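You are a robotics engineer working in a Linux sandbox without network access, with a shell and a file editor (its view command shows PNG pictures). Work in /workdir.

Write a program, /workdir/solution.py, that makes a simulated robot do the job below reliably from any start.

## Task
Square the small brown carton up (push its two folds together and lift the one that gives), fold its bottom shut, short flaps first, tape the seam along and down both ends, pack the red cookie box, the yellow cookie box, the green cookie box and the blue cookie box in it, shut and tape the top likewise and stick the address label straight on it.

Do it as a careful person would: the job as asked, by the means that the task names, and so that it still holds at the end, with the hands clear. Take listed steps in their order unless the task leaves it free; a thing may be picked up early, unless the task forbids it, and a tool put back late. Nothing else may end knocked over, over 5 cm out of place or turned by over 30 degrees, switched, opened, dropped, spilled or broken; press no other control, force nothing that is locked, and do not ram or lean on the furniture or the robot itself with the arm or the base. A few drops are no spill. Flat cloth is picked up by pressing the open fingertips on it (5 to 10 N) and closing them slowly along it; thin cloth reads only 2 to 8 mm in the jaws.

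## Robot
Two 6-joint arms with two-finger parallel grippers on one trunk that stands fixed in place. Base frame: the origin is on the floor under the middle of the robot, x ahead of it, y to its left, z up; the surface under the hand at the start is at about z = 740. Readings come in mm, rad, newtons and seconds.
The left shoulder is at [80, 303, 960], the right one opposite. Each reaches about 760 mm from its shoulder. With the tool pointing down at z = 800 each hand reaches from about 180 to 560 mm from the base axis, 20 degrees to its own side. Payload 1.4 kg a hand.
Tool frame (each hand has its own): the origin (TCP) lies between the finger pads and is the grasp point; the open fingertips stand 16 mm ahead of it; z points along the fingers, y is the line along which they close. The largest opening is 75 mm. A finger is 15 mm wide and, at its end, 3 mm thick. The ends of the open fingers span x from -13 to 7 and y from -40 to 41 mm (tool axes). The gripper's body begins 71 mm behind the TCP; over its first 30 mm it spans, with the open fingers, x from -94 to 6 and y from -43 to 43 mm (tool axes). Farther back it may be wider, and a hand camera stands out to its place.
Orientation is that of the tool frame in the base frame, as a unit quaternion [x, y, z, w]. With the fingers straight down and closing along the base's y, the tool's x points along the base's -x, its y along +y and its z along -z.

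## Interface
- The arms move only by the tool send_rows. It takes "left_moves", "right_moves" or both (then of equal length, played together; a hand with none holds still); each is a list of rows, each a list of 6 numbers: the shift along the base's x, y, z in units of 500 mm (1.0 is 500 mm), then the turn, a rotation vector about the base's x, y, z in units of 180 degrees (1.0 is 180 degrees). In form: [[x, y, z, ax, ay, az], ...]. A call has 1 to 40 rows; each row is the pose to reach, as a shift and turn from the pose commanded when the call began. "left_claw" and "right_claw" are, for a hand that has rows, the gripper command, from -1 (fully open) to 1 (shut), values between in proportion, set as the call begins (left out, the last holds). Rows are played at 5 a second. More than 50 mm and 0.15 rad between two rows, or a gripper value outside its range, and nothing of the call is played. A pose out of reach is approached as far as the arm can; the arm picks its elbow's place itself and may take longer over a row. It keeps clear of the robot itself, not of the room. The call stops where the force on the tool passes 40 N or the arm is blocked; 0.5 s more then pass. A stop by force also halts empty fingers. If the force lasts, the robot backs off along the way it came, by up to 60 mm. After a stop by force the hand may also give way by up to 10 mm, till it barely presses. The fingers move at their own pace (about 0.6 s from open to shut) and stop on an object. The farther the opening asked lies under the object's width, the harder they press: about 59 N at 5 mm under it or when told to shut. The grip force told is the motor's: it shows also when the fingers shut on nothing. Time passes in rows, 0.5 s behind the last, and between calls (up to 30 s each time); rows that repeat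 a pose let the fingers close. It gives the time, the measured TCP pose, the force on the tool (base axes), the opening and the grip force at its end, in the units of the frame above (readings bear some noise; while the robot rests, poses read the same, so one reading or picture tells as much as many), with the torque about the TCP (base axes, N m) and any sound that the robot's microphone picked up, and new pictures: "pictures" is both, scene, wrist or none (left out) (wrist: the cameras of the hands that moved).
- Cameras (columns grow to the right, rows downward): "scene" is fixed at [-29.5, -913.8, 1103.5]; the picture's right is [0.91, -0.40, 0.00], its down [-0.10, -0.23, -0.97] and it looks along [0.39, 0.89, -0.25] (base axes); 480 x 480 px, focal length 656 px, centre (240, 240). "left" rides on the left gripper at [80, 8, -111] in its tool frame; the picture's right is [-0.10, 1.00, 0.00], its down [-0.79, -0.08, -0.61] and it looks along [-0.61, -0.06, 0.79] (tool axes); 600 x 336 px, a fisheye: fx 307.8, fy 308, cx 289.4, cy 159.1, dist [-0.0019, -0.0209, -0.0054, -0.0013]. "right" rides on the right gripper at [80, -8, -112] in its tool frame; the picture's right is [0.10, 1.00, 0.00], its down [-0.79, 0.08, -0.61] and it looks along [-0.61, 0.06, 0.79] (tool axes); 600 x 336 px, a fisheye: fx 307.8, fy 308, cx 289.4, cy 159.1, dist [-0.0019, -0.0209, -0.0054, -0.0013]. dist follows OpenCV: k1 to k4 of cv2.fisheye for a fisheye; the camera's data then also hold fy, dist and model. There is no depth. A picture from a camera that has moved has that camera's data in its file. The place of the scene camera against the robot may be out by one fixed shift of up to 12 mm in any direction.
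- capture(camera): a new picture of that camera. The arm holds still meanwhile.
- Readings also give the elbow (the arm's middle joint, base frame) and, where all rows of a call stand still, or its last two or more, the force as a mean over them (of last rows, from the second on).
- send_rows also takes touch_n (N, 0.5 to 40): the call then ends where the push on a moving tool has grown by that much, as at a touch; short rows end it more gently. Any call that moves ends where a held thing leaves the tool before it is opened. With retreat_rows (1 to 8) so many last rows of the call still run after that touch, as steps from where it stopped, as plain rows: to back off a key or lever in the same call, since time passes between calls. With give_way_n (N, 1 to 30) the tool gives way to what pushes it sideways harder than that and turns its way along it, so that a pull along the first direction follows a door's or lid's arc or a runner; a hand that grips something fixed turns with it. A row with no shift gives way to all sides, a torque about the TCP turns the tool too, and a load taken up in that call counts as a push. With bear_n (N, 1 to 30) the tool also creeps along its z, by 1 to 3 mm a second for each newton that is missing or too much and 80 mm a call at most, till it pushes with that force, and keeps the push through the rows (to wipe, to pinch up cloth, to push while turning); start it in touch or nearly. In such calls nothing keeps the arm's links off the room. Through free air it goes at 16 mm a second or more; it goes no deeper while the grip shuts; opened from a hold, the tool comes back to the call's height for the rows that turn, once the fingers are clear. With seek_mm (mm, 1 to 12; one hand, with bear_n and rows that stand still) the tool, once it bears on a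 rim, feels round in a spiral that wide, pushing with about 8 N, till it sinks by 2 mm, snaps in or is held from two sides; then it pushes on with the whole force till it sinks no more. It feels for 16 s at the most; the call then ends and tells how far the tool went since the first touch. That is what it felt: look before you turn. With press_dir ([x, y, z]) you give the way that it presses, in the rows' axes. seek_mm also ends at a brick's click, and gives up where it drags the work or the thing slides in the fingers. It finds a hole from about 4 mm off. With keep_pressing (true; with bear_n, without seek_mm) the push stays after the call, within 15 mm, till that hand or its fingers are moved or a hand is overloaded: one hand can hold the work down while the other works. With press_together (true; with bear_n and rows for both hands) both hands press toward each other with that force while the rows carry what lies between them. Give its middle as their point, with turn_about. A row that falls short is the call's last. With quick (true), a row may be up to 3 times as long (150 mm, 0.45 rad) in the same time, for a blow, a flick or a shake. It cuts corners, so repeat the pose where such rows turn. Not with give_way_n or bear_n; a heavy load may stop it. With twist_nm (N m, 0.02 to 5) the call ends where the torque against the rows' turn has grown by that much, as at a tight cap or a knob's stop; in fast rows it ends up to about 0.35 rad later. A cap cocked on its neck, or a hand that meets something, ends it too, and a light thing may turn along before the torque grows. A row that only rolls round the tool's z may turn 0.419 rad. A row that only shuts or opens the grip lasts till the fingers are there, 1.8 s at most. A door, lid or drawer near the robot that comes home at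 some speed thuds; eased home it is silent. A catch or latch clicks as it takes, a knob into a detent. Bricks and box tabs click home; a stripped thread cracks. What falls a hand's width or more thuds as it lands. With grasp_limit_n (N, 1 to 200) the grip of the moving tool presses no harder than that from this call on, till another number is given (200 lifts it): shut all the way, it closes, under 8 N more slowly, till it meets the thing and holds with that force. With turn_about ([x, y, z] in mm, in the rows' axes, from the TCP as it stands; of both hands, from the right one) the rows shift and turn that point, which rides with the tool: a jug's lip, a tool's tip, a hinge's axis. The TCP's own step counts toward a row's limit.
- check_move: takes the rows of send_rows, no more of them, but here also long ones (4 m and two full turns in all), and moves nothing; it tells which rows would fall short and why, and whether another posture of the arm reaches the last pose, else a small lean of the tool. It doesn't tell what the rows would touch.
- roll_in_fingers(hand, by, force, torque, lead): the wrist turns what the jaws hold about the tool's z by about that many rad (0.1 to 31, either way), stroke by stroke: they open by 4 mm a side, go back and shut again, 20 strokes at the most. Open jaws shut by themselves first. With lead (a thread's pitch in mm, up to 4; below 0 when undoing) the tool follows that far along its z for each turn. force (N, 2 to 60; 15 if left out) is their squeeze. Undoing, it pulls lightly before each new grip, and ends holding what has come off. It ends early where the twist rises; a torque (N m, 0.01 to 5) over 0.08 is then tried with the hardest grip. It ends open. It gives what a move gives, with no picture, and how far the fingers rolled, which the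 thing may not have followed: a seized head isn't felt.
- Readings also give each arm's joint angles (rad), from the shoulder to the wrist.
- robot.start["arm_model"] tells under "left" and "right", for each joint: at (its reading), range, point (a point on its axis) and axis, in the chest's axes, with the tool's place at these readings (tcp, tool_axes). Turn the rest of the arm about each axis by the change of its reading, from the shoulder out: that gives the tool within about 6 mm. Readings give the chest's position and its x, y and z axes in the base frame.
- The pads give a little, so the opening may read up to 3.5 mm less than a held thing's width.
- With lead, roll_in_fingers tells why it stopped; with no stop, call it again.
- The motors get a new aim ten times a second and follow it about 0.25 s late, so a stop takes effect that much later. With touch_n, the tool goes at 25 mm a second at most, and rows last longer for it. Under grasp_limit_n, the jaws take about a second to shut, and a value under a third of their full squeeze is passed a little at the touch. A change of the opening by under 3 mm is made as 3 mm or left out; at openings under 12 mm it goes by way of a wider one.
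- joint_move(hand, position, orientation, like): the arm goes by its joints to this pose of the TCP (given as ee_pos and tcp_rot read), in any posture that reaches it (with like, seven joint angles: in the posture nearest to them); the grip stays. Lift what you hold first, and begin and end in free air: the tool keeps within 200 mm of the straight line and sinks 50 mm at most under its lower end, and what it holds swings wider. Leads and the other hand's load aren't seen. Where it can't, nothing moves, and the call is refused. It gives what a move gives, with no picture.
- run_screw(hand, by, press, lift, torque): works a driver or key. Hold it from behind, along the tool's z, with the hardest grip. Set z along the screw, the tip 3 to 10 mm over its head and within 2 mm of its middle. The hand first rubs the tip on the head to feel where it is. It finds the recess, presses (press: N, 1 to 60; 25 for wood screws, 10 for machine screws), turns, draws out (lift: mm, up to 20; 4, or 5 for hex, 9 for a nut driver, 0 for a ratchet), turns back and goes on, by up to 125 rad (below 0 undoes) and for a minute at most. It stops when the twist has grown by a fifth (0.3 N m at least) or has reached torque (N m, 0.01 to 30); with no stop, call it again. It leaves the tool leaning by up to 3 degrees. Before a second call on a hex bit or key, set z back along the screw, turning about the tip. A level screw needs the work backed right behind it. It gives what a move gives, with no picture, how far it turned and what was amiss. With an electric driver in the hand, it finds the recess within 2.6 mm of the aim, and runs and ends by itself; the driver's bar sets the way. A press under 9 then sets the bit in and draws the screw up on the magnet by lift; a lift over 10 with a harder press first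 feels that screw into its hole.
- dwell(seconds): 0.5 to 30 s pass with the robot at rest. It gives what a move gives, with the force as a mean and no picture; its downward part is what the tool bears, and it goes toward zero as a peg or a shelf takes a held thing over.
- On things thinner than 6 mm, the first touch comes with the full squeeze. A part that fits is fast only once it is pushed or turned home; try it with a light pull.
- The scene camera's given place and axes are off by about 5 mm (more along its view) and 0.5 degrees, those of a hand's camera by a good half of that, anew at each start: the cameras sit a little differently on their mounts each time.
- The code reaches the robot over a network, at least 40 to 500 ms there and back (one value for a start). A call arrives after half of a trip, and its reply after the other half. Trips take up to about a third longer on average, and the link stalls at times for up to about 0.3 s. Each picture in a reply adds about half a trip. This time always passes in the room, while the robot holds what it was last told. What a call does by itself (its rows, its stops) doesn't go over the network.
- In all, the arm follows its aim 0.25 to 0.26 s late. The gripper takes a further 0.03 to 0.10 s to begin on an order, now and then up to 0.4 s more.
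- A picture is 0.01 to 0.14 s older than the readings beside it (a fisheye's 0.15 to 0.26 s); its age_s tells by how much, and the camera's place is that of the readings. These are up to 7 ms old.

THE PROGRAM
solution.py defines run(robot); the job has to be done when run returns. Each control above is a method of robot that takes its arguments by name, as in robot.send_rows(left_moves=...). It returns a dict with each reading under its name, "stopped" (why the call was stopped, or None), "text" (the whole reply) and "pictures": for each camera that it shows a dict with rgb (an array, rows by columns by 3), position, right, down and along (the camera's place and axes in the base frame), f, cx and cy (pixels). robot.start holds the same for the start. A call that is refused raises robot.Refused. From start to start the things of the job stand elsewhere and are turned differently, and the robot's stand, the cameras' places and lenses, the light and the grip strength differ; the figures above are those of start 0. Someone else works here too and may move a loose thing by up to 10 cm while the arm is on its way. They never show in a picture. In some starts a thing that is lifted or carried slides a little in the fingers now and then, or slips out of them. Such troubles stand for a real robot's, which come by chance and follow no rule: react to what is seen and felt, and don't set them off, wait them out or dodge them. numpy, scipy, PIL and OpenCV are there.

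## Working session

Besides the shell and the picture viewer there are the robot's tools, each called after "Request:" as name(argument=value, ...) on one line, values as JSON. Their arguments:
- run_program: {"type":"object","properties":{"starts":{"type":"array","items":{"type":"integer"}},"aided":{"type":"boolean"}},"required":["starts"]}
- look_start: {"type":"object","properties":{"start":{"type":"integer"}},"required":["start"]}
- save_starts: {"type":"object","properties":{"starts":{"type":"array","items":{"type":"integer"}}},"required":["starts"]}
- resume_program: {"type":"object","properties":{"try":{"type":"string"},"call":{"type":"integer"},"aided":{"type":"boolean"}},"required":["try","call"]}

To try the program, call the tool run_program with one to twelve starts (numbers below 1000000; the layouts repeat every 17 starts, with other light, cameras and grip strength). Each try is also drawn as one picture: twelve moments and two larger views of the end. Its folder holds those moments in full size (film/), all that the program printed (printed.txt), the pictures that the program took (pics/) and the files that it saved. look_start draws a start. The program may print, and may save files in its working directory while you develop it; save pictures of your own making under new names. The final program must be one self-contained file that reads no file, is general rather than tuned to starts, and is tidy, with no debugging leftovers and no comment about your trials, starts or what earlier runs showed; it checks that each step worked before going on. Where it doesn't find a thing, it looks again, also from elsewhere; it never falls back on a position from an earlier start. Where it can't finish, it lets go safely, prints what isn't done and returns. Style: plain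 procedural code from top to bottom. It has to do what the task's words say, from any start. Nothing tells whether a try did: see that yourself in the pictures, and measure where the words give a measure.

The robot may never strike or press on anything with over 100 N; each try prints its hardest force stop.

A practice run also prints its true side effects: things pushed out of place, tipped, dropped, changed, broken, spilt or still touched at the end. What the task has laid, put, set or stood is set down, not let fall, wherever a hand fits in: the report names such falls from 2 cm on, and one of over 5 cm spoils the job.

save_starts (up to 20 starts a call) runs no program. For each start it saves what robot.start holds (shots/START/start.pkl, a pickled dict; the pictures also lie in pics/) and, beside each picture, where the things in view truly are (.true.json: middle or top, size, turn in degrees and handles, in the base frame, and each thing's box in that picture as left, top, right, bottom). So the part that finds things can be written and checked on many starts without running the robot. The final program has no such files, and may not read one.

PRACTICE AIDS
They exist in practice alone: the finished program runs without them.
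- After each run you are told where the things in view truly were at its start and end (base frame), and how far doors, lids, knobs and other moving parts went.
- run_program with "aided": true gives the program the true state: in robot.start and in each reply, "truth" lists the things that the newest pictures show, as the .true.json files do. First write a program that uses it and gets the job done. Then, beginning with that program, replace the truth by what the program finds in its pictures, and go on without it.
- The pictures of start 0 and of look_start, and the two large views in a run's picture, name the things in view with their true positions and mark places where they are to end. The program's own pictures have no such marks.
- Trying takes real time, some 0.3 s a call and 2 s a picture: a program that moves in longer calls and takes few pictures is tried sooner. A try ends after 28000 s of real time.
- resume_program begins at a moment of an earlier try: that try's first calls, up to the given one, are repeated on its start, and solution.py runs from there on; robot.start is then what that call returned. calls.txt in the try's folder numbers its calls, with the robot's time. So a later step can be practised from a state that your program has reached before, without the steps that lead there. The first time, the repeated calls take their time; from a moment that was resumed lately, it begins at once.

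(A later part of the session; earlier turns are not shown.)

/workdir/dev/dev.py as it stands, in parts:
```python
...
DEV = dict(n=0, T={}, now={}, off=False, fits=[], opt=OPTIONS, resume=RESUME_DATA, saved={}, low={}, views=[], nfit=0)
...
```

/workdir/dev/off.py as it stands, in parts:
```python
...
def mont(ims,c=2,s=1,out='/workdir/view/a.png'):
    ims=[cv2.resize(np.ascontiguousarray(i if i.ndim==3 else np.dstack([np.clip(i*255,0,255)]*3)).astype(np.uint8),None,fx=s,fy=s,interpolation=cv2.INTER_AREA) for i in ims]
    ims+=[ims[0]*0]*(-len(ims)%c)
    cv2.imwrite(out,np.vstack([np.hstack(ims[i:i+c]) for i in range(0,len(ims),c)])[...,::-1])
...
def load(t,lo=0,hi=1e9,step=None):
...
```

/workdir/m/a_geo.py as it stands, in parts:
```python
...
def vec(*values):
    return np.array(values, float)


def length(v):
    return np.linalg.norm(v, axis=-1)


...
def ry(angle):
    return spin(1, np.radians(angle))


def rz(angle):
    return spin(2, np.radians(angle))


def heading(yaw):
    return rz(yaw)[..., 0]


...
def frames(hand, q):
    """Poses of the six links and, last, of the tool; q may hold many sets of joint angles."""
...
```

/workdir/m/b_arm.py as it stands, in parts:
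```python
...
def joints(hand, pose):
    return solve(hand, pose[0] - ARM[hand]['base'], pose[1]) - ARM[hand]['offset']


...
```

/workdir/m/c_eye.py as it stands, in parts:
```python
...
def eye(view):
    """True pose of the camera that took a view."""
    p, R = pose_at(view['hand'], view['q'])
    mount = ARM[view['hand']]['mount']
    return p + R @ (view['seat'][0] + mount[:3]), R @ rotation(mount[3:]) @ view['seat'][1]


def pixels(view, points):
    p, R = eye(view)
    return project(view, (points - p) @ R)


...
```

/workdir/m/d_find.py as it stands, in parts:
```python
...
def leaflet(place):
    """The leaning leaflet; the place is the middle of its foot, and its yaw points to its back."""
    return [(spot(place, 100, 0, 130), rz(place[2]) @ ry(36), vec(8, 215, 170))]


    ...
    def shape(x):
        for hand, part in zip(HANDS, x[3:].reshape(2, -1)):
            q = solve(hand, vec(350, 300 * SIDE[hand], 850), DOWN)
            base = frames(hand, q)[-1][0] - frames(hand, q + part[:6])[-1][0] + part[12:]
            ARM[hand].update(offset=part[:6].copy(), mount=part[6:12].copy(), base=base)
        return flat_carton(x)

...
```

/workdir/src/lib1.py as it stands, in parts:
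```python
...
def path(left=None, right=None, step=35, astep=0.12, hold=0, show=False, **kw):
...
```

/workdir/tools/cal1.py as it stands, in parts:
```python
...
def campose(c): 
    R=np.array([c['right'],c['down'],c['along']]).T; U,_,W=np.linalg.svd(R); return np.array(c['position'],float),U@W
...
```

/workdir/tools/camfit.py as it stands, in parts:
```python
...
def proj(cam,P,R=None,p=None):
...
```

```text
truly, parts that move: small brown carton back bottom flap turns from 90 (shut) to 0 (open) degrees: 0 at the start, 0 to 0 on the way, 0 at the end; small brown carton front bottom flap turns from 90 (shut) to 0 (open) degrees: 0 at the start, 0 to 0 on the way, 0 at the end; small brown carton left bottom flap turns from 90 (shut) to 0 (open) degrees: 0 at the start, 0 to 0 on the way, 0 at the end; small brown carton back wall turns from 90 (shut) to 0 (open) degrees: 178 at the start, 178 to 178 on the way, 178 at the end; small brown carton left wall turns from 90 (shut) to 0 (open) degrees: 2 at the start, 2 to 2 on the way, 2 at the end; small brown carton back top flap turns from 90 (shut) to 0 (open) degrees: 0 at the start, 0 to 0 on the way, 0 at the end; small brown carton front top flap turns from 90 (shut) to 0 (open) degrees: 0 at the start, 0 to 0 on the way, 0 at the end; small brown carton left top flap turns from 90 (shut) to 0 (open) degrees: 0 at the start, 0 to 0 on the way, 0 at the end
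OK to 1 # 60

start 7: the program ran to its end; ended at 107 s after 60 calls; force stops 0; side effects: none; picture: runs/091_start7/film.png
truly, at the start (base frame, mm): small brown carton middle [285.0, 96.0, 741.0], turned -95.0 degrees; red cookie box middle [230.0, 405.0, 759.0], turned -48.0 degrees; small brown carton inside top [241.0, 100.0, 818.0], turned -95.0 degrees; yellow cookie box middle [247.0, 292.0, 759.0], turned -172.0 degrees; green cookie box middle [467.0, 402.0, 759.0], turned 163.0 degrees; blue cookie box middle [483.0, 228.0, 759.0], turned 123.0 degrees; address label middle [501.0, -419.0, 815.0], turned -78.0 degrees; small brown carton back wall middle [272.0, -54.0, 750.0], turned to 178.0 degrees (shut 90.0, open 0.0); small brown carton left wall middle [287.0, 121.0, 748.0], turned to 2.0 degrees (shut 90.0, open 0.0); small brown carton back bottom flap middle [184.0, -46.0, 750.0], turned to 0.0 degrees (shut 90.0, open 0.0); small brown carton front bottom flap middle [197.0, 103.0, 741.0], turned to 0.0 degrees (shut 90.0, open 0.0); small brown carton left bottom flap middle [203.0, 128.0, 748.0], turned to 0.0 degrees (shut 90.0, open 0.0); small brown carton back top flap middle [359.0, -61.0, 750.0], turned to 0.0 degrees (shut 90.0, open 0.0); small brown carton front top flap middle [373.0, 88.0, 741.0], turned to 0.0 degrees (shut 90.0, open 0.0); small brown carton left top flap middle [371.0, 113.0, 748.0], turned to 0.0 degrees (shut 90.0, open 0.0); red tape gun middle [357.0, -254.0, 769.0], turned 12.0 degrees
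truly, at the end (base frame, mm): red cookie box middle [230.0, 405.0, 759.0], turned -48.0 degrees; small brown carton inside top [241.0, 100.0, 818.0], turned -95.0 degrees; yellow cookie box middle [247.0, 292.0, 759.0], turned -172.0 degrees; green cookie box middle [467.0, 402.0, 759.0], turned 163.0 degrees; blue cookie box middle [483.0, 228.0, 759.0], turned 123.0 degrees; address label middle [501.0, -419.0, 815.0], turned -78.0 degrees; red tape gun middle [357.0, -254.0, 769.0], turned 12.0 degrees; small brown carton left wall middle [287.0, 121.0, 748.0], turned to 2.0 degrees (shut 90.0, open 0.0); small brown carton left bottom flap middle [203.0, 128.0, 748.0], turned to 0.0 degrees (shut 90.0, open 0.0); small brown carton left top flap middle [371.0, 113.0, 748.0], turned to 0.0 degrees (shut 90.0, open 0.0); small brown carton right top flap middle [354.0, -86.0, 744.0], turned to -0.0 degrees (shut 90.0, open 0.0); small brown carton front bottom flap middle [197.0, 103.0, 741.0], turned to 0.0 degrees (shut 90.0, open 0.0); label feeder middle [527.0, -414.0, 777.0], turned -78.0 degrees; small brown carton right wall middle [270.0, -79.0, 744.0], turned to 2.0 degrees (shut 90.0, open 0.0); small brown carton front top flap middle [373.0, 88.0, 741.0], turned to 0.0 degrees (shut 90.0, open 0.0); small brown carton back top flap middle [359.0, -61.0, 750.0], turned to 0.0 degrees (shut 90.0, open 0.0)
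truly, parts that move: small brown carton back wall turns from 90 (shut) to 0 (open) degrees: 178 at the start, 178 to 178 on the way, 178 at the end; small brown carton left wall turns from 90 (shut) to 0 (open) degrees: 2 at the start, 2 to 2 on the way, 2 at the end; small brown carton back bottom flap turns from 90 (shut) to 0 (open) degrees: 0 at the start, 0 to 0 on the way, 0 at the end; small brown carton front bottom flap turns from 90 (shut) to 0 (open) degrees: 0 at the start, 0 to 0 on the way, 0 at the end; small brown carton left bottom flap turns from 90 (shut) to 0 (open) degrees: 0 at the start, 0 to 0 on the way, 0 at the end; small brown carton back top flap turns from 90 (shut) to 0 (open) degrees: 0 at the start, 0 to 0 on the way, 0 at the end; small brown carton front top flap turns from 90 (shut) to 0 (open) degrees: 0 at the start, 0 to 0 on the way, 0 at the end; small brown carton left top flap turns from 90 (shut) to 0 (open) degrees: 0 at the start, 0 to 0 on the way, 0 at the end
OK to 1 # 60

start 8: the program ran to its end; ended at 7 s after 3 calls; force stops 0; side effects: none; picture: runs/091_start8/film.png
truly, at the start (base frame, mm): red cookie box middle [408.0, 445.0, 759.0], turned 2.0 degrees; small brown carton inside top [445.0, 28.0, 818.0], turned 96.0 degrees; yellow cookie box middle [539.0, 376.0, 759.0], turned 101.0 degrees; green cookie box middle [653.0, 314.0, 759.0], turned -131.0 degrees; blue cookie box middle [600.0, 201.0, 759.0], turned -85.0 degrees; address label middle [549.0, -397.0, 815.0], turned -99.0 degrees; small brown carton left top flap middle [319.0, -10.0, 748.0], turned to 0.0 degrees (shut 90.0, open 0.0); small brown carton front top flap middle [313.0, 14.0, 741.0], turned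 to 0.0 degrees (shut 90.0, open 0.0); small brown carton left wall middle [403.0, -1.0, 748.0], turned to 2.0 degrees (shut 90.0, open 0.0); small brown carton left bottom flap middle [487.0, 7.0, 748.0], turned to 0.0 degrees (shut 90.0, open 0.0); small brown carton back top flap middle [297.0, 163.0, 750.0], turned to 0.0 degrees (shut 90.0, open 0.0); small brown carton front bottom flap middle [488.0, 33.0, 741.0], turned to 0.0 degrees (shut 90.0, open 0.0); small brown carton right top flap middle [298.0, 189.0, 744.0], turned to -0.0 degrees (shut 90.0, open 0.0); small brown carton back wall middle [385.0, 173.0, 750.0], turned to 178.0 degrees (shut 90.0, open 0.0); red tape gun middle [464.0, -268.0, 769.0], turned -1.0 degrees; small brown carton right wall middle [382.0, 198.0, 744.0], turned to 2.0 degrees (shut 90.0, open 0.0)
truly, at the end (base frame, mm): small brown carton middle [401.0, 24.0, 741.0], turned 96.0 degrees; red cookie box middle [408.0, 445.0, 759.0], turned 2.0 degrees; small brown carton inside top [445.0, 28.0, 818.0], turned 96.0 degrees; yellow cookie box middle [539.0, 376.0, 759.0], turned 101.0 degrees; green cookie box middle [653.0, 314.0, 759.0], turned -131.0 degrees; blue cookie box middle [600.0, 201.0, 759.0], turned -85.0 degrees; address label middle [549.0, -397.0, 815.0], turned -99.0 degrees; red tape gun middle [464.0, -268.0, 769.0], turned -1.0 degrees; label feeder middle [575.0, -401.0, 777.0], turned -99.0 degrees; small brown carton left top flap middle [319.0, -10.0, 748.0], turned to 0.0 degrees (shut 90.0, open 0.0); small brown carton left wall middle [403.0, -1.0, 748.0], turned to 2.0 degrees (shut 90.0, open 0.0); small brown carton front top flap middle [313.0, 14.0, 741.0], turned to 0.0 degrees (shut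 90.0, open 0.0); small brown carton left bottom flap middle [487.0, 7.0, 748.0], turned to 0.0 degrees (shut 90.0, open 0.0)
truly, parts that move: small brown carton left top flap turns from 90 (shut) to 0 (open) degrees: 0 at the start, 0 to 0 on the way, 0 at the end; small brown carton front top flap turns from 90 (shut) to 0 (open) degrees: 0 at the start, 0 to 0 on the way, 0 at the end; small brown carton left wall turns from 90 (shut) to 0 (open) degrees: 2 at the start, 2 to 2 on the way, 2 at the end; small brown carton left bottom flap turns from 90 (shut) to 0 (open) degrees: 0 at the start, 0 to 0 on the way, 0 at the end; small brown carton back top flap turns from 90 (shut) to 0 (open) degrees: 0 at the start, 0 to 0 on the way, 0 at the end; small brown carton front bottom flap turns from 90 (shut) to 0 (open) degrees: 0 at the start, 0 to 0 on the way, 0 at the end; small brown carton right top flap turns from 90 (shut) to 0 (open) degrees: -0 at the start, -0 to -0 on the way, -0 at the end; small brown carton back wall turns from 90 (shut) to 0 (open) degrees: 178 at the start, 178 to 178 on the way, 178 at the end
FAIL 0 # 3 a move was stopped (stopped in row 12 (left hand): the arm was blocked (forearm on something outside

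start 9: the program ran to its end; ended at 128 s after 60 calls; force stops 0; side effects: none; picture: runs/091_start9/film.png
truly, at the start (base frame, mm): small brown carton middle [252.0, 149.0, 741.0], turned -69.0 degrees; red cookie box middle [446.0, 135.0, 759.0], turned -79.0 degrees; small brown carton inside top [210.0, 133.0, 818.0], turned -69.0 degrees; yellow cookie box middle [372.0, 458.0, 759.0], turned 85.0 degrees; green cookie box middle [231.0, 376.0, 759.0], turned 103.0 degrees; blue cookie box middle [443.0, 349.0, 759.0], turned -116.0 degrees; address label middle [517.0, -407.0, 815.0], turned -87.0 degrees; small brown carton back wall middle [305.0, 8.0, 750.0], turned to 178.0 degrees (shut 90.0, open 0.0); small brown carton back bottom flap middle [222.0, -22.0, 750.0], turned to 0.0 degrees (shut 90.0, open 0.0); small brown carton back top flap middle [387.0, 39.0, 750.0], turned to 0.0 degrees (shut 90.0, open 0.0); small brown carton front bottom flap middle [170.0, 118.0, 741.0], turned to 0.0 degrees (shut 90.0, open 0.0); small brown carton left wall middle [243.0, 172.0, 748.0], turned to 2.0 degrees (shut 90.0, open 0.0); small brown carton left bottom flap middle [164.0, 143.0, 748.0], turned to 0.0 degrees (shut 90.0, open 0.0); small brown carton left top flap middle [322.0, 202.0, 748.0], turned to 0.0 degrees (shut 90.0, open 0.0); small brown carton front top flap middle [334.0, 180.0, 741.0], turned to 0.0 degrees (shut 90.0, open 0.0); red tape gun middle [422.0, -230.0, 769.0], turned 8.0 degrees
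truly, at the end (base frame, mm): red cookie box middle [446.0, 135.0, 759.0], turned -79.0 degrees; small brown carton inside top [210.0, 133.0, 818.0], turned -69.0 degrees; yellow cookie box middle [372.0, 458.0, 759.0], turned 85.0 degrees; green cookie box middle [231.0, 376.0, 759.0], turned 103.0 degrees; blue cookie box middle [443.0, 349.0, 759.0], turned -116.0 degrees; address label middle [517.0, -407.0, 815.0], turned -87.0 degrees; small brown carton left top flap middle [322.0, 202.0, 748.0], turned to 0.0 degrees (shut 90.0, open 0.0); red tape gun middle [422.0, -230.0, 769.0], turned 8.0 degrees; small brown carton front top flap middle [334.0, 180.0, 741.0], turned to 0.0 degrees (shut 90.0, open 0.0); small brown carton left wall middle [243.0, 172.0, 748.0], turned to 2.0 degrees (shut 90.0, open 0.0); small brown carton left bottom flap middle [164.0, 143.0, 748.0], turned to 0.0 degrees (shut 90.0, open 0.0); small brown carton front bottom flap middle [170.0, 118.0, 741.0], turned to 0.0 degrees (shut 90.0, open 0.0); label feeder middle [543.0, -406.0, 777.0], turned -87.0 degrees; small brown carton right bottom flap middle [234.0, -45.0, 744.0], turned to -0.0 degrees (shut 90.0, open 0.0); small brown carton back top flap middle [387.0, 39.0, 750.0], turned to 0.0 degrees (shut 90.0, open 0.0); small brown carton back bottom flap middle [222.0, -22.0, 750.0], turned to 0.0 degrees (shut 90.0, open 0.0)
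truly, parts that move: small brown carton back wall turns from 90 (shut) to 0 (open) degrees: 178 at the start, 178 to 178 on the way, 178 at the end; small brown carton back bottom flap turns from 90 (shut) to 0 (open) degrees: 0 at the start, 0 to 0 on the way, 0 at the end; small brown carton back top flap turns from 90 (shut) to 0 (open) degrees: 0 at the start, 0 to 0 on the way, 0 at the end; small brown carton front bottom flap turns from 90 (shut) to 0 (open) degrees: 0 at the start, 0 to 0 on the way, 0 at the end; small brown carton left wall turns from 90 (shut) to 0 (open) degrees: 2 at the start, 2 to 2 on the way, 2 at the end; small brown carton left bottom flap turns from 90 (shut) to 0 (open) degrees: 0 at the start, 0 to 0 on the way, 0 at the end; small brown carton left top flap turns from 90 (shut) to 0 (open) degrees: 0 at the start, 0 to 0 on the way, 0 at the end; small brown carton front top flap turns from 90 (shut) to 0 (open) degrees: 0 at the start, 0 to 0 on the way, 0 at the end
OK to 1 # 60

start 10: the program ran to its end; ended at 36 s after 24 calls; force stops 0; side effects: none; picture: runs/091_start10/film.png
truly, at the start (base frame, mm): small brown carton middle [260.0, 84.0, 741.0], turned -86.0 degrees; red cookie box middle [291.0, 331.0, 759.0], turned -126.0 degrees; small brown carton inside top [216.0, 81.0, 818.0], turned -86.0 degrees; yellow cookie box middle [413.0, 270.0, 759.0], turned 12.0 degrees; green cookie box middle [478.0, 423.0, 759.0], turned 8.0 degrees; blue cookie box middle [320.0, 503.0, 759.0], turned -155.0 degrees; address label middle [465.0, -407.0, 815.0], turned -97.0 degrees; small brown carton back wall middle [271.0, -65.0, 750.0], turned to 178.0 degrees (shut 90.0, open 0.0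); small brown carton left wall middle [259.0, 110.0, 748.0], turned to 2.0 degrees (shut 90.0, open 0.0); small brown carton back top flap middle [359.0, -59.0, 750.0], turned to 0.0 degrees (shut 90.0, open 0.0); small brown carton back bottom flap middle [183.0, -71.0, 750.0], turned to 0.0 degrees (shut 90.0, open 0.0); small brown carton front top flap middle [348.0, 91.0, 741.0], turned to 0.0 degrees (shut 90.0, open 0.0); small brown carton left top flap middle [343.0, 116.0, 748.0], turned to 0.0 degrees (shut 90.0, open 0.0); small brown carton front bottom flap middle [173.0, 78.0, 741.0], turned to 0.0 degrees (shut 90.0, open 0.0); small brown carton left bottom flap middle [174.0, 103.0, 748.0], turned to 0.0 degrees (shut 90.0, open 0.0); red tape gun middle [339.0, -252.0, 769.0], turned 4.0 degrees
truly, at the end (base frame, mm): red cookie box middle [291.0, 331.0, 759.0], turned -126.0 degrees; small brown carton inside top [216.0, 81.0, 818.0], turned -86.0 degrees; yellow cookie box middle [413.0, 270.0, 759.0], turned 12.0 degrees; green cookie box middle [478.0, 423.0, 759.0], turned 8.0 degrees; blue cookie box middle [320.0, 503.0, 759.0], turned -155.0 degrees; address label middle [465.0, -407.0, 815.0], turned -97.0 degrees; small brown carton back top flap middle [359.0, -59.0, 750.0], turned to 0.0 degrees (shut 90.0, open 0.0); small brown carton right top flap middle [357.0, -84.0, 744.0], turned to -0.0 degrees (shut 90.0, open 0.0); small brown carton back wall middle [271.0, -65.0, 750.0], turned to 178.0 degrees (shut 90.0, open 0.0); small brown carton right wall middle [273.0, -90.0, 744.0], turned to 2.0 degrees (shut 90.0, open 0.0); small brown carton front top flap middle [348.0, 91.0, 741.0], turned to 0.0 degrees (shut 90.0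, open 0.0); red tape gun middle [339.0, -252.0, 769.0], turned 4.0 degrees; small brown carton left top flap middle [343.0, 116.0, 748.0], turned to 0.0 degrees (shut 90.0, open 0.0); small brown carton back bottom flap middle [183.0, -71.0, 750.0], turned to 0.0 degrees (shut 90.0, open 0.0); small brown carton right bottom flap middle [189.0, -96.0, 744.0], turned to -0.0 degrees (shut 90.0, open 0.0); small brown carton left wall middle [259.0, 110.0, 748.0], turned to 2.0 degrees (shut 90.0, open 0.0)
truly, parts that move: small brown carton back wall turns from 90 (shut) to 0 (open) degrees: 178 at the start, 178 to 178 on the way, 178 at the end; small brown carton left wall turns from 90 (shut) to 0 (open) degrees: 2 at the start, 2 to 2 on the way, 2 at the end; small brown carton back top flap turns from 90 (shut) to 0 (open) degrees: 0 at the start, 0 to 0 on the way, 0 at the end; small brown carton back bottom flap turns from 90 (shut) to 0 (open) degrees: 0 at the start, 0 to 0 on the way, 0 at the end; small brown carton front top flap turns from 90 (shut) to 0 (open) degrees: 0 at the start, 0 to 0 on the way, 0 at the end; small brown carton left top flap turns from 90 (shut) to 0 (open) degrees: 0 at the start, 0 to 0 on the way, 0 at the end; small brown carton front bottom flap turns from 90 (shut) to 0 (open) degrees: 0 at the start, 0 to 0 on the way, 0 at the end; small brown carton left bottom flap turns from 90 (shut) to 0 (open) degrees: 0 at the start, 0 to 0 on the way, 0 at the end
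FAIL 0 # 24 the left arm finds no free way

start 12: the program ran to its end; ended at 7 s after 3 calls; force stops 0; side effects: none; picture: runs/091_start12/film.png
truly, at the start (base frame, mm): red cookie box middle [352.0, 433.0, 759.0], turned -135.0 degrees; small brown carton inside top [435.0, 97.0, 818.0], turned -109.0 degrees; yellow cookie box middle [339.0, 313.0, 759.0], turned -168.0 degrees; green cookie box middle [564.0, 278.0, 759.0], turned 126.0 degrees; blue cookie box middle [532.0, 473.0, 759.0], turned -77.0 degrees; address label middle [574.0, -381.0, 815.0], turned -87.0 degrees; small brown carton back bottom flap middle [345.0, -31.0, 750.0], turned to 0.0 degrees (shut 90.0, open 0.0); small brown carton back wall middle [428.0, -60.0, 750.0], turned to 178.0 degrees (shut 90.0, open 0.0); small brown carton front bottom flap middle [394.0, 111.0, 741.0], turned to 0.0 degrees (shut 90.0, open 0.0); small brown carton left bottom flap middle [406.0, 133.0, 748.0], turned to 0.0 degrees (shut 90.0, open 0.0); small brown carton back top flap middle [511.0, -89.0, 750.0], turned to 0.0 degrees (shut 90.0, open 0.0); small brown carton left wall middle [485.0, 106.0, 748.0], turned to 2.0 degrees (shut 90.0, open 0.0); small brown carton front top flap middle [560.0, 53.0, 741.0], turned to 0.0 degrees (shut 90.0, open 0.0); small brown carton left top flap middle [565.0, 78.0, 748.0], turned to 0.0 degrees (shut 90.0, open 0.0); red tape gun middle [539.0, -241.0, 769.0], turned 15.0 degrees
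truly, at the end (base frame, mm): red cookie box middle [352.0, 433.0, 759.0], turned -135.0 degrees; small brown carton inside top [435.0, 97.0, 818.0], turned -109.0 degrees; yellow cookie box middle [339.0, 313.0, 759.0], turned -168.0 degrees; green cookie box middle [564.0, 278.0, 759.0], turned 126.0 degrees; blue cookie box middle [532.0, 473.0, 759.0], turned -77.0 degrees; address label middle [574.0, -381.0, 815.0], turned -87.0 degrees; small brown carton right bottom flap middle [340.0, -56.0, 744.0], turned to -0.0 degrees (shut 90.0, open 0.0); small brown carton right wall middle [419.0, -84.0, 744.0], turned to 2.0 degrees (shut 90.0, open 0.0); red tape gun middle [539.0, -241.0, 769.0], turned 15.0 degrees; small brown carton back wall middle [428.0, -60.0, 750.0], turned to 178.0 degrees (shut 90.0, open 0.0); small brown carton back bottom flap middle [345.0, -31.0, 750.0], turned to 0.0 degrees (shut 90.0, open 0.0); small brown carton right top flap middle [499.0, -111.0, 744.0], turned to -0.0 degrees (shut 90.0, open 0.0); label feeder middle [600.0, -380.0, 777.0], turned -87.0 degrees; small brown carton back top flap middle [511.0, -89.0, 750.0], turned to 0.0 degrees (shut 90.0, open 0.0)
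truly, parts that move: small brown carton back bottom flap turns from 90 (shut) to 0 (open) degrees: 0 at the start, 0 to 0 on the way, 0 at the end; small brown carton back wall turns from 90 (shut) to 0 (open) degrees: 178 at the start, 178 to 178 on the way, 178 at the end; small brown carton front bottom flap turns from 90 (shut) to 0 (open) degrees: 0 at the start, 0 to 0 on the way, 0 at the end; small brown carton left bottom flap turns from 90 (shut) to 0 (open) degrees: 0 at the start, 0 to 0 on the way, 0 at the end; small brown carton back top flap turns from 90 (shut) to 0 (open) degrees: 0 at the start, 0 to 0 on the way, 0 at the end; small brown carton left wall turns from 90 (shut) to 0 (open) degrees: 2 at the start, 2 to 2 on the way, 2 at the end; small brown carton front top flap turns from 90 (shut) to 0 (open) degrees: 0 at the start, 0 to 0 on the way, 0 at the end; small brown carton left top flap turns from 90 (shut) to 0 (open) degrees: 0 at the start, 0 to 0 on the way, 0 at the end
FAIL 0 # 3 a move was stopped (stopped in row 12 (left hand): the arm was blocked (forearm on something outside

start 13: the program ran to its end; ended at 117 s after 60 calls; force stops 0; side effects: none; picture: runs/091_start13/film.png
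truly, at the start (base frame, mm): small brown carton middle [306.0, 25.0, 741.0], turned -93.0 degrees; red cookie box middle [293.0, 355.0, 759.0], turned -42.0 degrees; small brown carton inside top [261.0, 28.0, 818.0], turned -93.0 degrees; yellow cookie box middle [232.0, 238.0, 759.0], turned 28.0 degrees; green cookie box middle [424.0, 297.0, 759.0], turned 36.0 degrees; blue cookie box middle [438.0, 177.0, 759.0], turned 68.0 degrees; address label middle [369.0, -458.0, 815.0], turned -93.0 degrees; small brown carton back wall middle [299.0, -124.0, 750.0], turned to 178.0 degrees (shut 90.0, open 0.0); small brown carton back bottom flap middle [211.0, -120.0, 750.0], turned to 0.0 degrees (shut 90.0, open 0.0); small brown carton front bottom flap middle [218.0, 30.0, 741.0], turned to 0.0 degrees (shut 90.0, open 0.0); small brown carton left wall middle [307.0, 51.0, 748.0], turned to 2.0 degrees (shut 90.0, open 0.0); small brown carton left bottom flap middle [223.0, 55.0, 748.0], turned to 0.0 degrees (shut 90.0, open 0.0); small brown carton back top flap middle [387.0, -128.0, 750.0], turned to 0.0 degrees (shut 90.0, open 0.0); small brown carton front top flap middle [394.0, 21.0, 741.0], turned to 0.0 degrees (shut 90.0, open 0.0); small brown carton left top flap middle [392.0, 47.0, 748.0], turned to 0.0 degrees (shut 90.0, open 0.0); red tape gun middle [298.0, -331.0, 769.0], turned 7.0 degrees
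truly, at the end (base frame, mm): red cookie box middle [293.0, 355.0, 759.0], turned -42.0 degrees; small brown carton inside top [261.0, 28.0, 818.0], turned -93.0 degrees; yellow cookie box middle [232.0, 238.0, 759.0], turned 28.0 degrees; green cookie box middle [424.0, 297.0, 759.0], turned 36.0 degrees; blue cookie box middle [438.0, 177.0, 759.0], turned 68.0 degrees; address label middle [369.0, -458.0, 815.0], turned -93.0 degrees; red tape gun middle [298.0, -331.0, 769.0], turned 7.0 degrees; label feeder middle [395.0, -459.0, 777.0], turned -93.0 degrees; small brown carton right wall middle [298.0, -149.0, 744.0], turned to 2.0 degrees (shut 90.0, open 0.0); small brown carton back wall middle [299.0, -124.0, 750.0], turned to 178.0 degrees (shut 90.0, open 0.0); small brown carton right top flap middle [382.0, -153.0, 744.0], turned to -0.0 degrees (shut 90.0, open 0.0); small brown carton right bottom flap middle [213.0, -145.0, 744.0], turned to -0.0 degrees (shut 90.0, open 0.0); small brown carton back top flap middle [387.0, -128.0, 750.0], turned to 0.0 degrees (shut 90.0, open 0.0); small brown carton back bottom flap middle [211.0, -120.0, 750.0], turned to 0.0 degrees (shut 90.0, open 0.0); small brown carton left wall middle [307.0, 51.0, 748.0], turned to 2.0 degrees (shut 90.0, open 0.0); small brown carton left bottom flap middle [223.0, 55.0, 748.0], turned to 0.0 degrees (shut 90.0, open 0.0)
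truly, parts that move: small brown carton back wall turns from 90 (shut) to 0 (open) degrees: 178 at the start, 178 to 178 on the way, 178 at the end; small brown carton back bottom flap turns from 90 (shut) to 0 (open) degrees: 0 at the start, 0 to 0 on the way, 0 at the end; small brown carton front bottom flap turns from 90 (shut) to 0 (open) degrees: 0 at the start, 0 to 0 on the way, 0 at the end; small brown carton left wall turns from 90 (shut) to 0 (open) degrees: 2 at the start, 2 to 2 on the way, 2 at the end; small brown carton left bottom flap turns from 90 (shut) to 0 (open) degrees: 0 at the start, 0 to 0 on the way, 0 at the end; small brown carton back top flap turns from 90 (shut) to 0 (open) degrees: 0 at the start, 0 to 0 on the way, 0 at the end; small brown carton front top flap turns from 90 (shut) to 0 (open) degrees: 0 at the start, 0 to 0 on the way, 0 at the end; small brown carton left top flap turns from 90 (shut) to 0 (open) degrees: 0 at the start, 0 to 0 on the way, 0 at the end
OK to 1 # 60

start 15: the program ran to its end; ended at 108 s after 60 calls; force stops 0; side effects: none; picture: runs/091_start15/film.png
truly, at the start (base frame, mm): red cookie box middle [353.0, 408.0, 759.0], turned 174.0 degrees; small brown carton inside top [568.0, 25.0, 818.0], turned 178.0 degrees; yellow cookie box middle [440.0, 176.0, 759.0], turned 9.0 degrees; green cookie box middle [467.0, 403.0, 759.0], turned 161.0 degrees; blue cookie box middle [617.0, 220.0, 759.0], turned 152.0 degrees; address label middle [573.0, -374.0, 815.0], turned -85.0 degrees; small brown carton right top flap middle [388.0, -97.0, 744.0], turned to -0.0 degrees (shut 90.0, open 0.0); small brown carton right bottom flap middle [395.0, 72.0, 744.0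], turned to -0.0 degrees (shut 90.0, open 0.0); small brown carton back bottom flap middle [420.0, 74.0, 750.0], turned to 0.0 degrees (shut 90.0, open 0.0); small brown carton right wall middle [391.0, -12.0, 744.0], turned to 2.0 degrees (shut 90.0, open 0.0); small brown carton back top flap middle [413.0, -101.0, 750.0], turned to 0.0 degrees (shut 90.0, open 0.0); small brown carton back wall middle [416.0, -13.0, 750.0], turned to 178.0 degrees (shut 90.0, open 0.0); small brown carton front bottom flap middle [570.0, 68.0, 741.0], turned to 0.0 degrees (shut 90.0, open 0.0); red tape gun middle [486.0, -257.0, 769.0], turned 15.0 degrees; small brown carton left bottom flap middle [595.0, 64.0, 748.0], turned to 0.0 degrees (shut 90.0, open 0.0); small brown carton front top flap middle [562.0, -107.0, 741.0], turned to 0.0 degrees (shut 90.0, open 0.0)
truly, at the end (base frame, mm): red cookie box middle [353.0, 408.0, 759.0], turned 174.0 degrees; small brown carton inside top [568.0, 25.0, 818.0], turned 178.0 degrees; yellow cookie box middle [440.0, 176.0, 759.0], turned 9.0 degrees; green cookie box middle [467.0, 403.0, 759.0], turned 161.0 degrees; blue cookie box middle [617.0, 220.0, 759.0], turned 152.0 degrees; address label middle [573.0, -374.0, 815.0], turned -85.0 degrees; red tape gun middle [486.0, -257.0, 769.0], turned 15.0 degrees; small brown carton right top flap middle [388.0, -97.0, 744.0], turned to -0.0 degrees (shut 90.0, open 0.0); small brown carton back top flap middle [413.0, -101.0, 750.0], turned to 0.0 degrees (shut 90.0, open 0.0); small brown carton right bottom flap middle [395.0, 72.0, 744.0], turned to -0.0 degrees (shut 90.0, open 0.0); small brown carton back bottom flap middle [420.0, 74.0, 750.0], turned to 0.0 degrees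 (shut 90.0, open 0.0); label feeder middle [599.0, -371.0, 777.0], turned -85.0 degrees; small brown carton right wall middle [391.0, -12.0, 744.0], turned to 2.0 degrees (shut 90.0, open 0.0); small brown carton back wall middle [416.0, -13.0, 750.0], turned to 178.0 degrees (shut 90.0, open 0.0); small brown carton front top flap middle [562.0, -107.0, 741.0], turned to 0.0 degrees (shut 90.0, open 0.0); small brown carton left top flap middle [588.0, -105.0, 748.0], turned to 0.0 degrees (shut 90.0, open 0.0)
truly, parts that move: small brown carton right top flap turns from 90 (shut) to 0 (open) degrees: -0 at the start, -0 to -0 on the way, -0 at the end; small brown carton right bottom flap turns from 90 (shut) to 0 (open) degrees: -0 at the start, -0 to -0 on the way, -0 at the end; small brown carton back bottom flap turns from 90 (shut) to 0 (open) degrees: 0 at the start, 0 to 0 on the way, 0 at the end; small brown carton right wall turns from 90 (shut) to 0 (open) degrees: 2 at the start, 2 to 2 on the way, 2 at the end; small brown carton back top flap turns from 90 (shut) to 0 (open) degrees: 0 at the start, 0 to 0 on the way, 0 at the end; small brown carton back wall turns from 90 (shut) to 0 (open) degrees: 178 at the start, 178 to 178 on the way, 178 at the end; small brown carton front bottom flap turns from 90 (shut) to 0 (open) degrees: 0 at the start, 0 to 0 on the way, 0 at the end; small brown carton left bottom flap turns from 90 (shut) to 0 (open) degrees: 0 at the start, 0 to 0 on the way, 0 at the end
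OK to 1 # 60

start 16: the program ran to its end; ended at 6 s after 3 calls; force stops 0; side effects: none; picture: runs/091_start16/film.png
truly, at the start (base frame, mm): red cookie box middle [495.0, 415.0, 759.0], turned -148.0 degrees; small brown carton inside top [418.0, 87.0, 818.0], turned -95.0 degrees; yellow cookie box middle [644.0, 333.0, 759.0], turned -137.0 degrees; green cookie box middle [387.0, 268.0, 759.0], turned 102.0 degrees; blue cookie box middle [680.0, -14.0, 759.0], turned 97.0 degrees; address label middle [550.0, -449.0, 815.0], turned -94.0 degrees; small brown carton back bottom flap middle [362.0, -59.0, 750.0], turned to 0.0 degrees (shut 90.0, open 0.0); small brown carton right bottom flap middle [363.0, -84.0, 744.0], turned to -0.0 degrees (shut 90.0, open 0.0); small brown carton back wall middle [449.0, -66.0, 750.0], turned to 178.0 degrees (shut 90.0, open 0.0); small brown carton right wall middle [447.0, -92.0, 744.0], turned to 2.0 degrees (shut 90.0, open 0.0); small brown carton front bottom flap middle [375.0, 90.0, 741.0], turned to 0.0 degrees (shut 90.0, open 0.0); small brown carton left bottom flap middle [380.0, 115.0, 748.0], turned to 0.0 degrees (shut 90.0, open 0.0); small brown carton back top flap middle [537.0, -74.0, 750.0], turned to 0.0 degrees (shut 90.0, open 0.0); small brown carton right top flap middle [532.0, -99.0, 744.0], turned to -0.0 degrees (shut 90.0, open 0.0); small brown carton left wall middle [464.0, 108.0, 748.0], turned to 2.0 degrees (shut 90.0, open 0.0); small brown carton front top flap middle [550.0, 76.0, 741.0], turned to 0.0 degrees (shut 90.0, open 0.0)
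truly, at the end (base frame, mm): red cookie box middle [495.0, 415.0, 759.0], turned -148.0 degrees; small brown carton inside top [418.0, 87.0, 818.0], turned -95.0 degrees; yellow cookie box middle [644.0, 333.0, 759.0], turned -137.0 degrees; green cookie box middle [387.0, 268.0, 759.0], turned 102.0 degrees; blue cookie box middle [680.0, -14.0, 759.0], turned 97.0 degrees; address label middle [550.0, -449.0, 815.0], turned -94.0 degrees; red tape gun middle [483.0, -320.0, 769.0], turned 6.0 degrees; small brown carton right bottom flap middle [363.0, -84.0, 744.0], turned to -0.0 degrees (shut 90.0, open 0.0); small brown carton back bottom flap middle [362.0, -59.0, 750.0], turned to 0.0 degrees (shut 90.0, open 0.0); small brown carton right wall middle [447.0, -92.0, 744.0], turned to 2.0 degrees (shut 90.0, open 0.0); small brown carton back wall middle [449.0, -66.0, 750.0], turned to 178.0 degrees (shut 90.0, open 0.0); label feeder middle [576.0, -451.0, 777.0], turned -94.0 degrees; small brown carton right top flap middle [532.0, -99.0, 744.0], turned to -0.0 degrees (shut 90.0, open 0.0); small brown carton back top flap middle [537.0, -74.0, 750.0], turned to 0.0 degrees (shut 90.0, open 0.0)
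truly, parts that move: small brown carton back bottom flap turns from 90 (shut) to 0 (open) degrees: 0 at the start, 0 to 0 on the way, 0 at the end; small brown carton right bottom flap turns from 90 (shut) to 0 (open) degrees: -0 at the start, -0 to -0 on the way, -0 at the end; small brown carton back wall turns from 90 (shut) to 0 (open) degrees: 178 at the start, 178 to 178 on the way, 178 at the end; small brown carton right wall turns from 90 (shut) to 0 (open) degrees: 2 at the start, 2 to 2 on the way, 2 at the end; small brown carton front bottom flap turns from 90 (shut) to 0 (open) degrees: 0 at the start, 0 to 0 on the way, 0 at the end; small brown carton left bottom flap turns from 90 (shut) to 0 (open) degrees: 0 at the start, 0 to 0 on the way, 0 at the end; small brown carton back top flap turns from 90 (shut) to 0 (open) degrees: 0 at the start, 0 to 0 on the way, 0 at the end; small brown carton right top flap turns from 90 (shut) to 0 (open) degrees: -0 at the start, -0 to -0 on the way, -0 at the end
FAIL 0 # 3 a move was stopped (stopped in row 10 (left hand): the arm was blocked (forearm on something outside
```

```bash
cd /workdir; for d in runs/091_*; do echo $d; grep -h "cal \|FAIL\|!\|flat\|WAY" $d/log.txt; done
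```

```text
runs/091_start10
#18 flat [276. -8. 96.] 0.58
#24 NO WAY left [85.3 118.6 984.3] {'arm': 43, 'unknown': 65} {'trunk': 32, 'table': 36}
#24 FAIL the left arm finds no free way ['survey', 'travel']
runs/091_start12
#3 ! stopped in row 12 (left hand): the arm was blocked (forearm on something outside); the commanded pose is now the measured one the left forearm leant on something, up to 29 N:
#3 FAIL a move was stopped (stopped in row 12 (left hand): the arm was blocked (forearm on something outside); the commanded pose is now the measured one) ['survey', 'travel', 'go', 'move']
runs/091_start13
#18 flat [316. -52. 92.] 0.58
#60 cal [298.1 -49.5 267.6] 0.90 (old)[306. 25. 741.] y-93.0 t0
runs/091_start15
#18 flat [504. -4. 0.] 0.63
#60 cal [491.7 -18. 177.3] 0.87 (old)[566. -20. 741.] y178.0 t0
runs/091_start16
#3 ! stopped in row 10 (left hand): the arm was blocked (forearm on something outside); the commanded pose is now the measured one the left forearm leant on something, up to 27 N:
#3 FAIL a move was stopped (stopped in row 10 (left hand): the arm was blocked (forearm on something outside); the commanded pose is now the measured one) ['survey', 'travel', 'go', 'move']
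runs/091_start2
#18 flat [292. 224. 148.] 0.47
#60 cal [298.6 207.8 329.4] 0.91 (old)[237. 244. 741.] y-31.0 t0
runs/091_start4
#3 ! stopped in row 11 (left hand): the arm was blocked; the commanded pose is now the measured one the left forearm leant on something, up to 16 N:
#3 FAIL a move was stopped (stopped in row 11 (left hand): the arm was blocked; the commanded pose is now the measured one) ['survey', 'travel', 'go', 'move']
runs/091_start5
#18 flat [420. 36. 116.] 0.59
#60 cal [406.8 51.3 295.7] 0.92 (old)[377. 119. 741.] y-64.0 t0
runs/091_start7
#18 flat [276. 20. 88.] 0.65
#60 cal [275.9 21.4 265. ] 0.96 (old)[285. 96. 741.] y-95.0 t0
runs/091_start8
#3 ! stopped in row 12 (left hand): the arm was blocked (forearm on something outside); the commanded pose is now the measured one the left forearm leant on something, up to 16 N:
#3 FAIL a move was stopped (stopped in row 12 (left hand): the arm was blocked (forearm on something outside); the commanded pose is now the measured one) ['survey', 'travel', 'go', 'move']
runs/091_start9
#18 flat [268. 68. 108.] 0.54
#60 cal [275.7 77.9 290.8] 0.89 (old)[252. 149. 741.] y-69.0 t0
```

```bash
cd /workdir
python3 - <<'E'
exec(open('/workdir/dev/off.py').read())
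import re
ims=[]
for s in (4,8,12,16):
    d=f'/workdir/runs/091_start{s}'
    st=pickle.load(open(d+'/state.pkl','rb'))[2]; p=st['ARM']['left']['aim']; q=joints('left',p); F=frames('left',q)
    print(s,p[0],np.degrees(q),'elbow',F[2][0],'J4',F[3][0])
    im=cv2.imread(d+'/film.png'); print(im.shape, sorted(os.listdir(d+'/film'))[-3:])
    ims.append(im[-480:,:,::-1])
mont(ims[1:3],1,1)
E
```

```text
4 [188.5 558.6 981.2] [-63.5  10.   92.9  73.6  90.1  -0.1] elbow [  89.5  359.  1220. ] J4 [ 202.1  584.7 1223.7]
(1000, 1280, 3) ['09_6s.png', '10_6s.png', '11_6s.png']
8 [161.5 575.8 977.3] [-69.8  12.5  91.   74.5  90.3   1.1] elbow [  86.6  372.3 1217.8] J4 [ 173.8  609.1 1219. ]
(1000, 1280, 3) ['09_7s.png', '10_7s.png', '11_7s.png']
12 [146.9 581.7 978.2] [-72.4  13.2  90.   75.3  90.8   0.2] elbow [  84.2  376.4 1217. ] J4 [ 160.4  616.9 1219.6]
(1000, 1280, 3) ['09_7s.png', '10_7s.png', '11_7s.png']
16 [214.  538.  986.5] [-57.    8.   93.9  73.7  90.1  -0.1] elbow [  90.9  347.7 1221.4] J4 [ 228.2  559.1 1229.5]
(1000, 1280, 3) ['09_6s.png', '10_6s.png', '11_6s.png']
```

View /workdir/view/a.png

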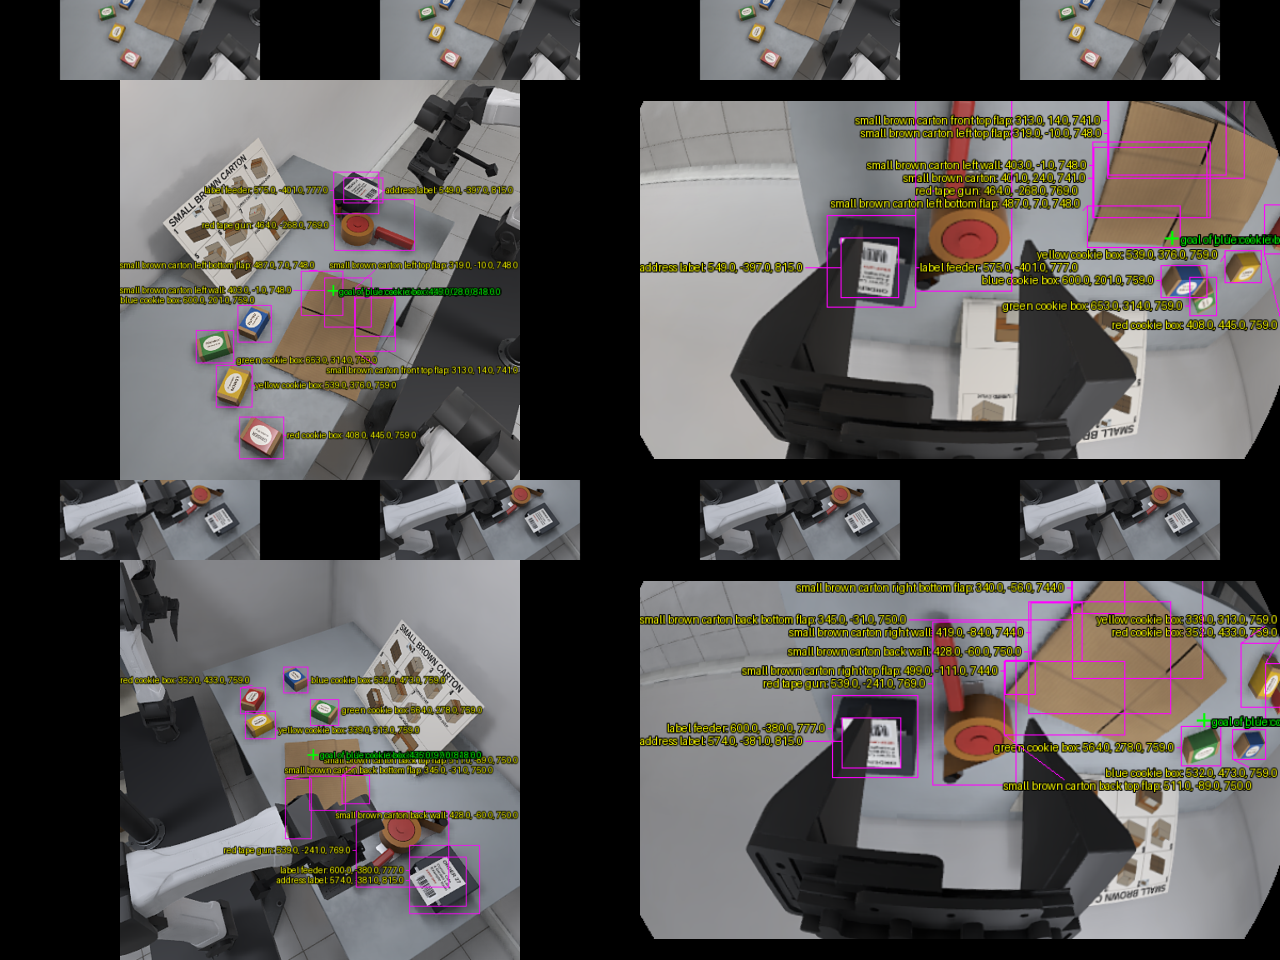

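```bash
cd /workdir && python3 - <<'E'
exec(open('/workdir/dev/off.py').read())
sys.path.insert(0,'tools'); import cal1
ims=[]
for s in (1,4,8,12,16,15,6,11):
    pics=list(pickle.load(open(f'shots/{s}/start.pkl','rb'))['pictures'].values())
    for d in glob.glob(f'runs/0[124][01]_start{s}/cal.pkl'): pics+=[c for h,c,r in pickle.load(open(d,'rb'))[0]]
    best=None
    for c in pics:
        p,R=cal1.campose(c); P=vec(150,650,1150)[None]
        if ((P-p)@R)[0,2]<50: continue
        u=cal1.proj(c,P,p,R)[0]; H,W=c['rgb'].shape[:2]; m=min(u[0],W-u[0],u[1],H-u[1])
        if best is None or m>best[0]: best=(m,c,u)
    if best and best[0]>-40:
        im=best[1]['rgb'].copy(); cv2.circle(im,best[2].astype(int).tolist(),6,(0,255,0),2); print(s,best[0],best[1]['position']); ims.append(cv2.resize(im,(500,300)))
mont(ims[:6],3,.9)
E
```

```text
1 -14.52690539480318 [ 273.  -190.3  976.7]
4 -2.1030901995197837 [ 266.1 -118.  1007.4]
8 -15.10570458631696 [ 170.5 -208.9 1072. ]
12 25.213670877584804 [ 213.4 -476.6 1696.7]
16 -15.850604436099047 [ 171.6 -208.6 1070.2]
15 -15.469603519748034 [ 172.6 -208.6 1071.8]
6 104.49746937017329 [ -231.1 -1621.7  2223.5]
```

View /workdir/view/a.png

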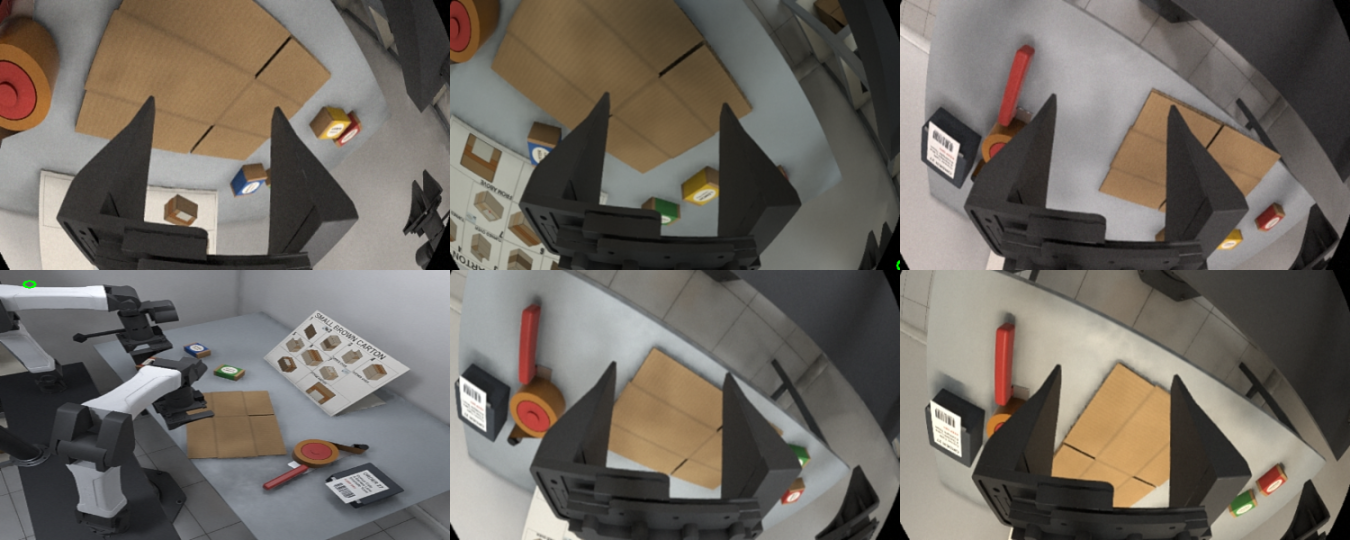

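```bash
cd /workdir
cat > /tmp/t1.py <<'E'
exec(open('/workdir/dev/off.py').read())
def mosaic(V,o,eu,ev,w,h,s):
    g=o+np.arange(-w,w,s)[None,:,None]*eu+np.arange(h,-h,-s)[:,None,None]*ev; A=[]
    for v in V:
        a=pixels(v,g).astype(np.float32); m=cv2.remap(v['open'],a,None,1); i=cv2.remap(v['rgb'],a,None,1).astype(float); i[m<.9]=np.nan
        if length(eye(v)[0]-o)<520: A.append(i)
    im=np.nan_to_num(np.nanmedian(A,0)); im=(255*(im/255)**.7).astype(np.uint8).copy()
    for k in range(-200,201,20):
        x=int((k+w)/s); y=int((h-k)/s); L=12 if k%100==0 else 5
        cv2.line(im,(x,0),(x,L),(0,255,0)); cv2.line(im,(0,y),(L,y),(0,255,0))
    return im
import warnings; warnings.simplefilter('ignore')
V=load('091_start13'); T=DEV['T']; ims=[]
def top(n,z,w=180,s=.6):
    t=T[n]; return mosaic(V,vec(*t['centre'][:2],z),heading(t['yaw']),heading(t['yaw']+90),w,w/2,s)
print(T['gun'],T['label feeder'],T['label'])
ims+=[top('gun',780),top('gun',796),top('label',815),top('yellow',778,75,.25)]
t=T['gun']; ims+=[mosaic(V,vec(*t['centre'])-7*heading(t['yaw']+90),heading(t['yaw']),Z,180,90,.6)]
V=load('091_start2'); t=DEV['T']['carton leaflet']; print(t)
ims+=[mosaic(V,vec(*t['centre']),heading(t['yaw']),rz(t['yaw']+90)@ry(36)@Z,300,150,1)]
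mont([i[:300,:600] for i in ims],2)
E
python3 /tmp/t1.py
```

```text
{'name': 'red tape gun', 'centre': [298.0, -331.0, 769.0], 'size': [307.0, 125.0, 58.0], 'yaw': 7.0, 'tilt': 0, 'foot_top_z': [740.0, 798.0], 'handles': [[208.0, -360.0, 769.0]]} {'name': 'label feeder', 'centre': [395.0, -459.0, 777.0], 'size': [120.0, 118.0, 75.0], 'yaw': -93.0, 'tilt': 0, 'foot_top_z': [740.0, 815.0]} {'name': 'address label', 'centre': [369.0, -458.0, 815.0], 'size': [76.0, 114.0, 0.0], 'yaw': -93.0, 'tilt': 0, 'foot_top_z': [814.0, 816.0]}
{'name': 'carton leaflet', 'centre': [567.0, 513.0, 873.0], 'size': [420.0, 193.0, 265.0], 'yaw': -45.0, 'tilt': 0, 'foot_top_z': [740.0, 1005.0]}
```

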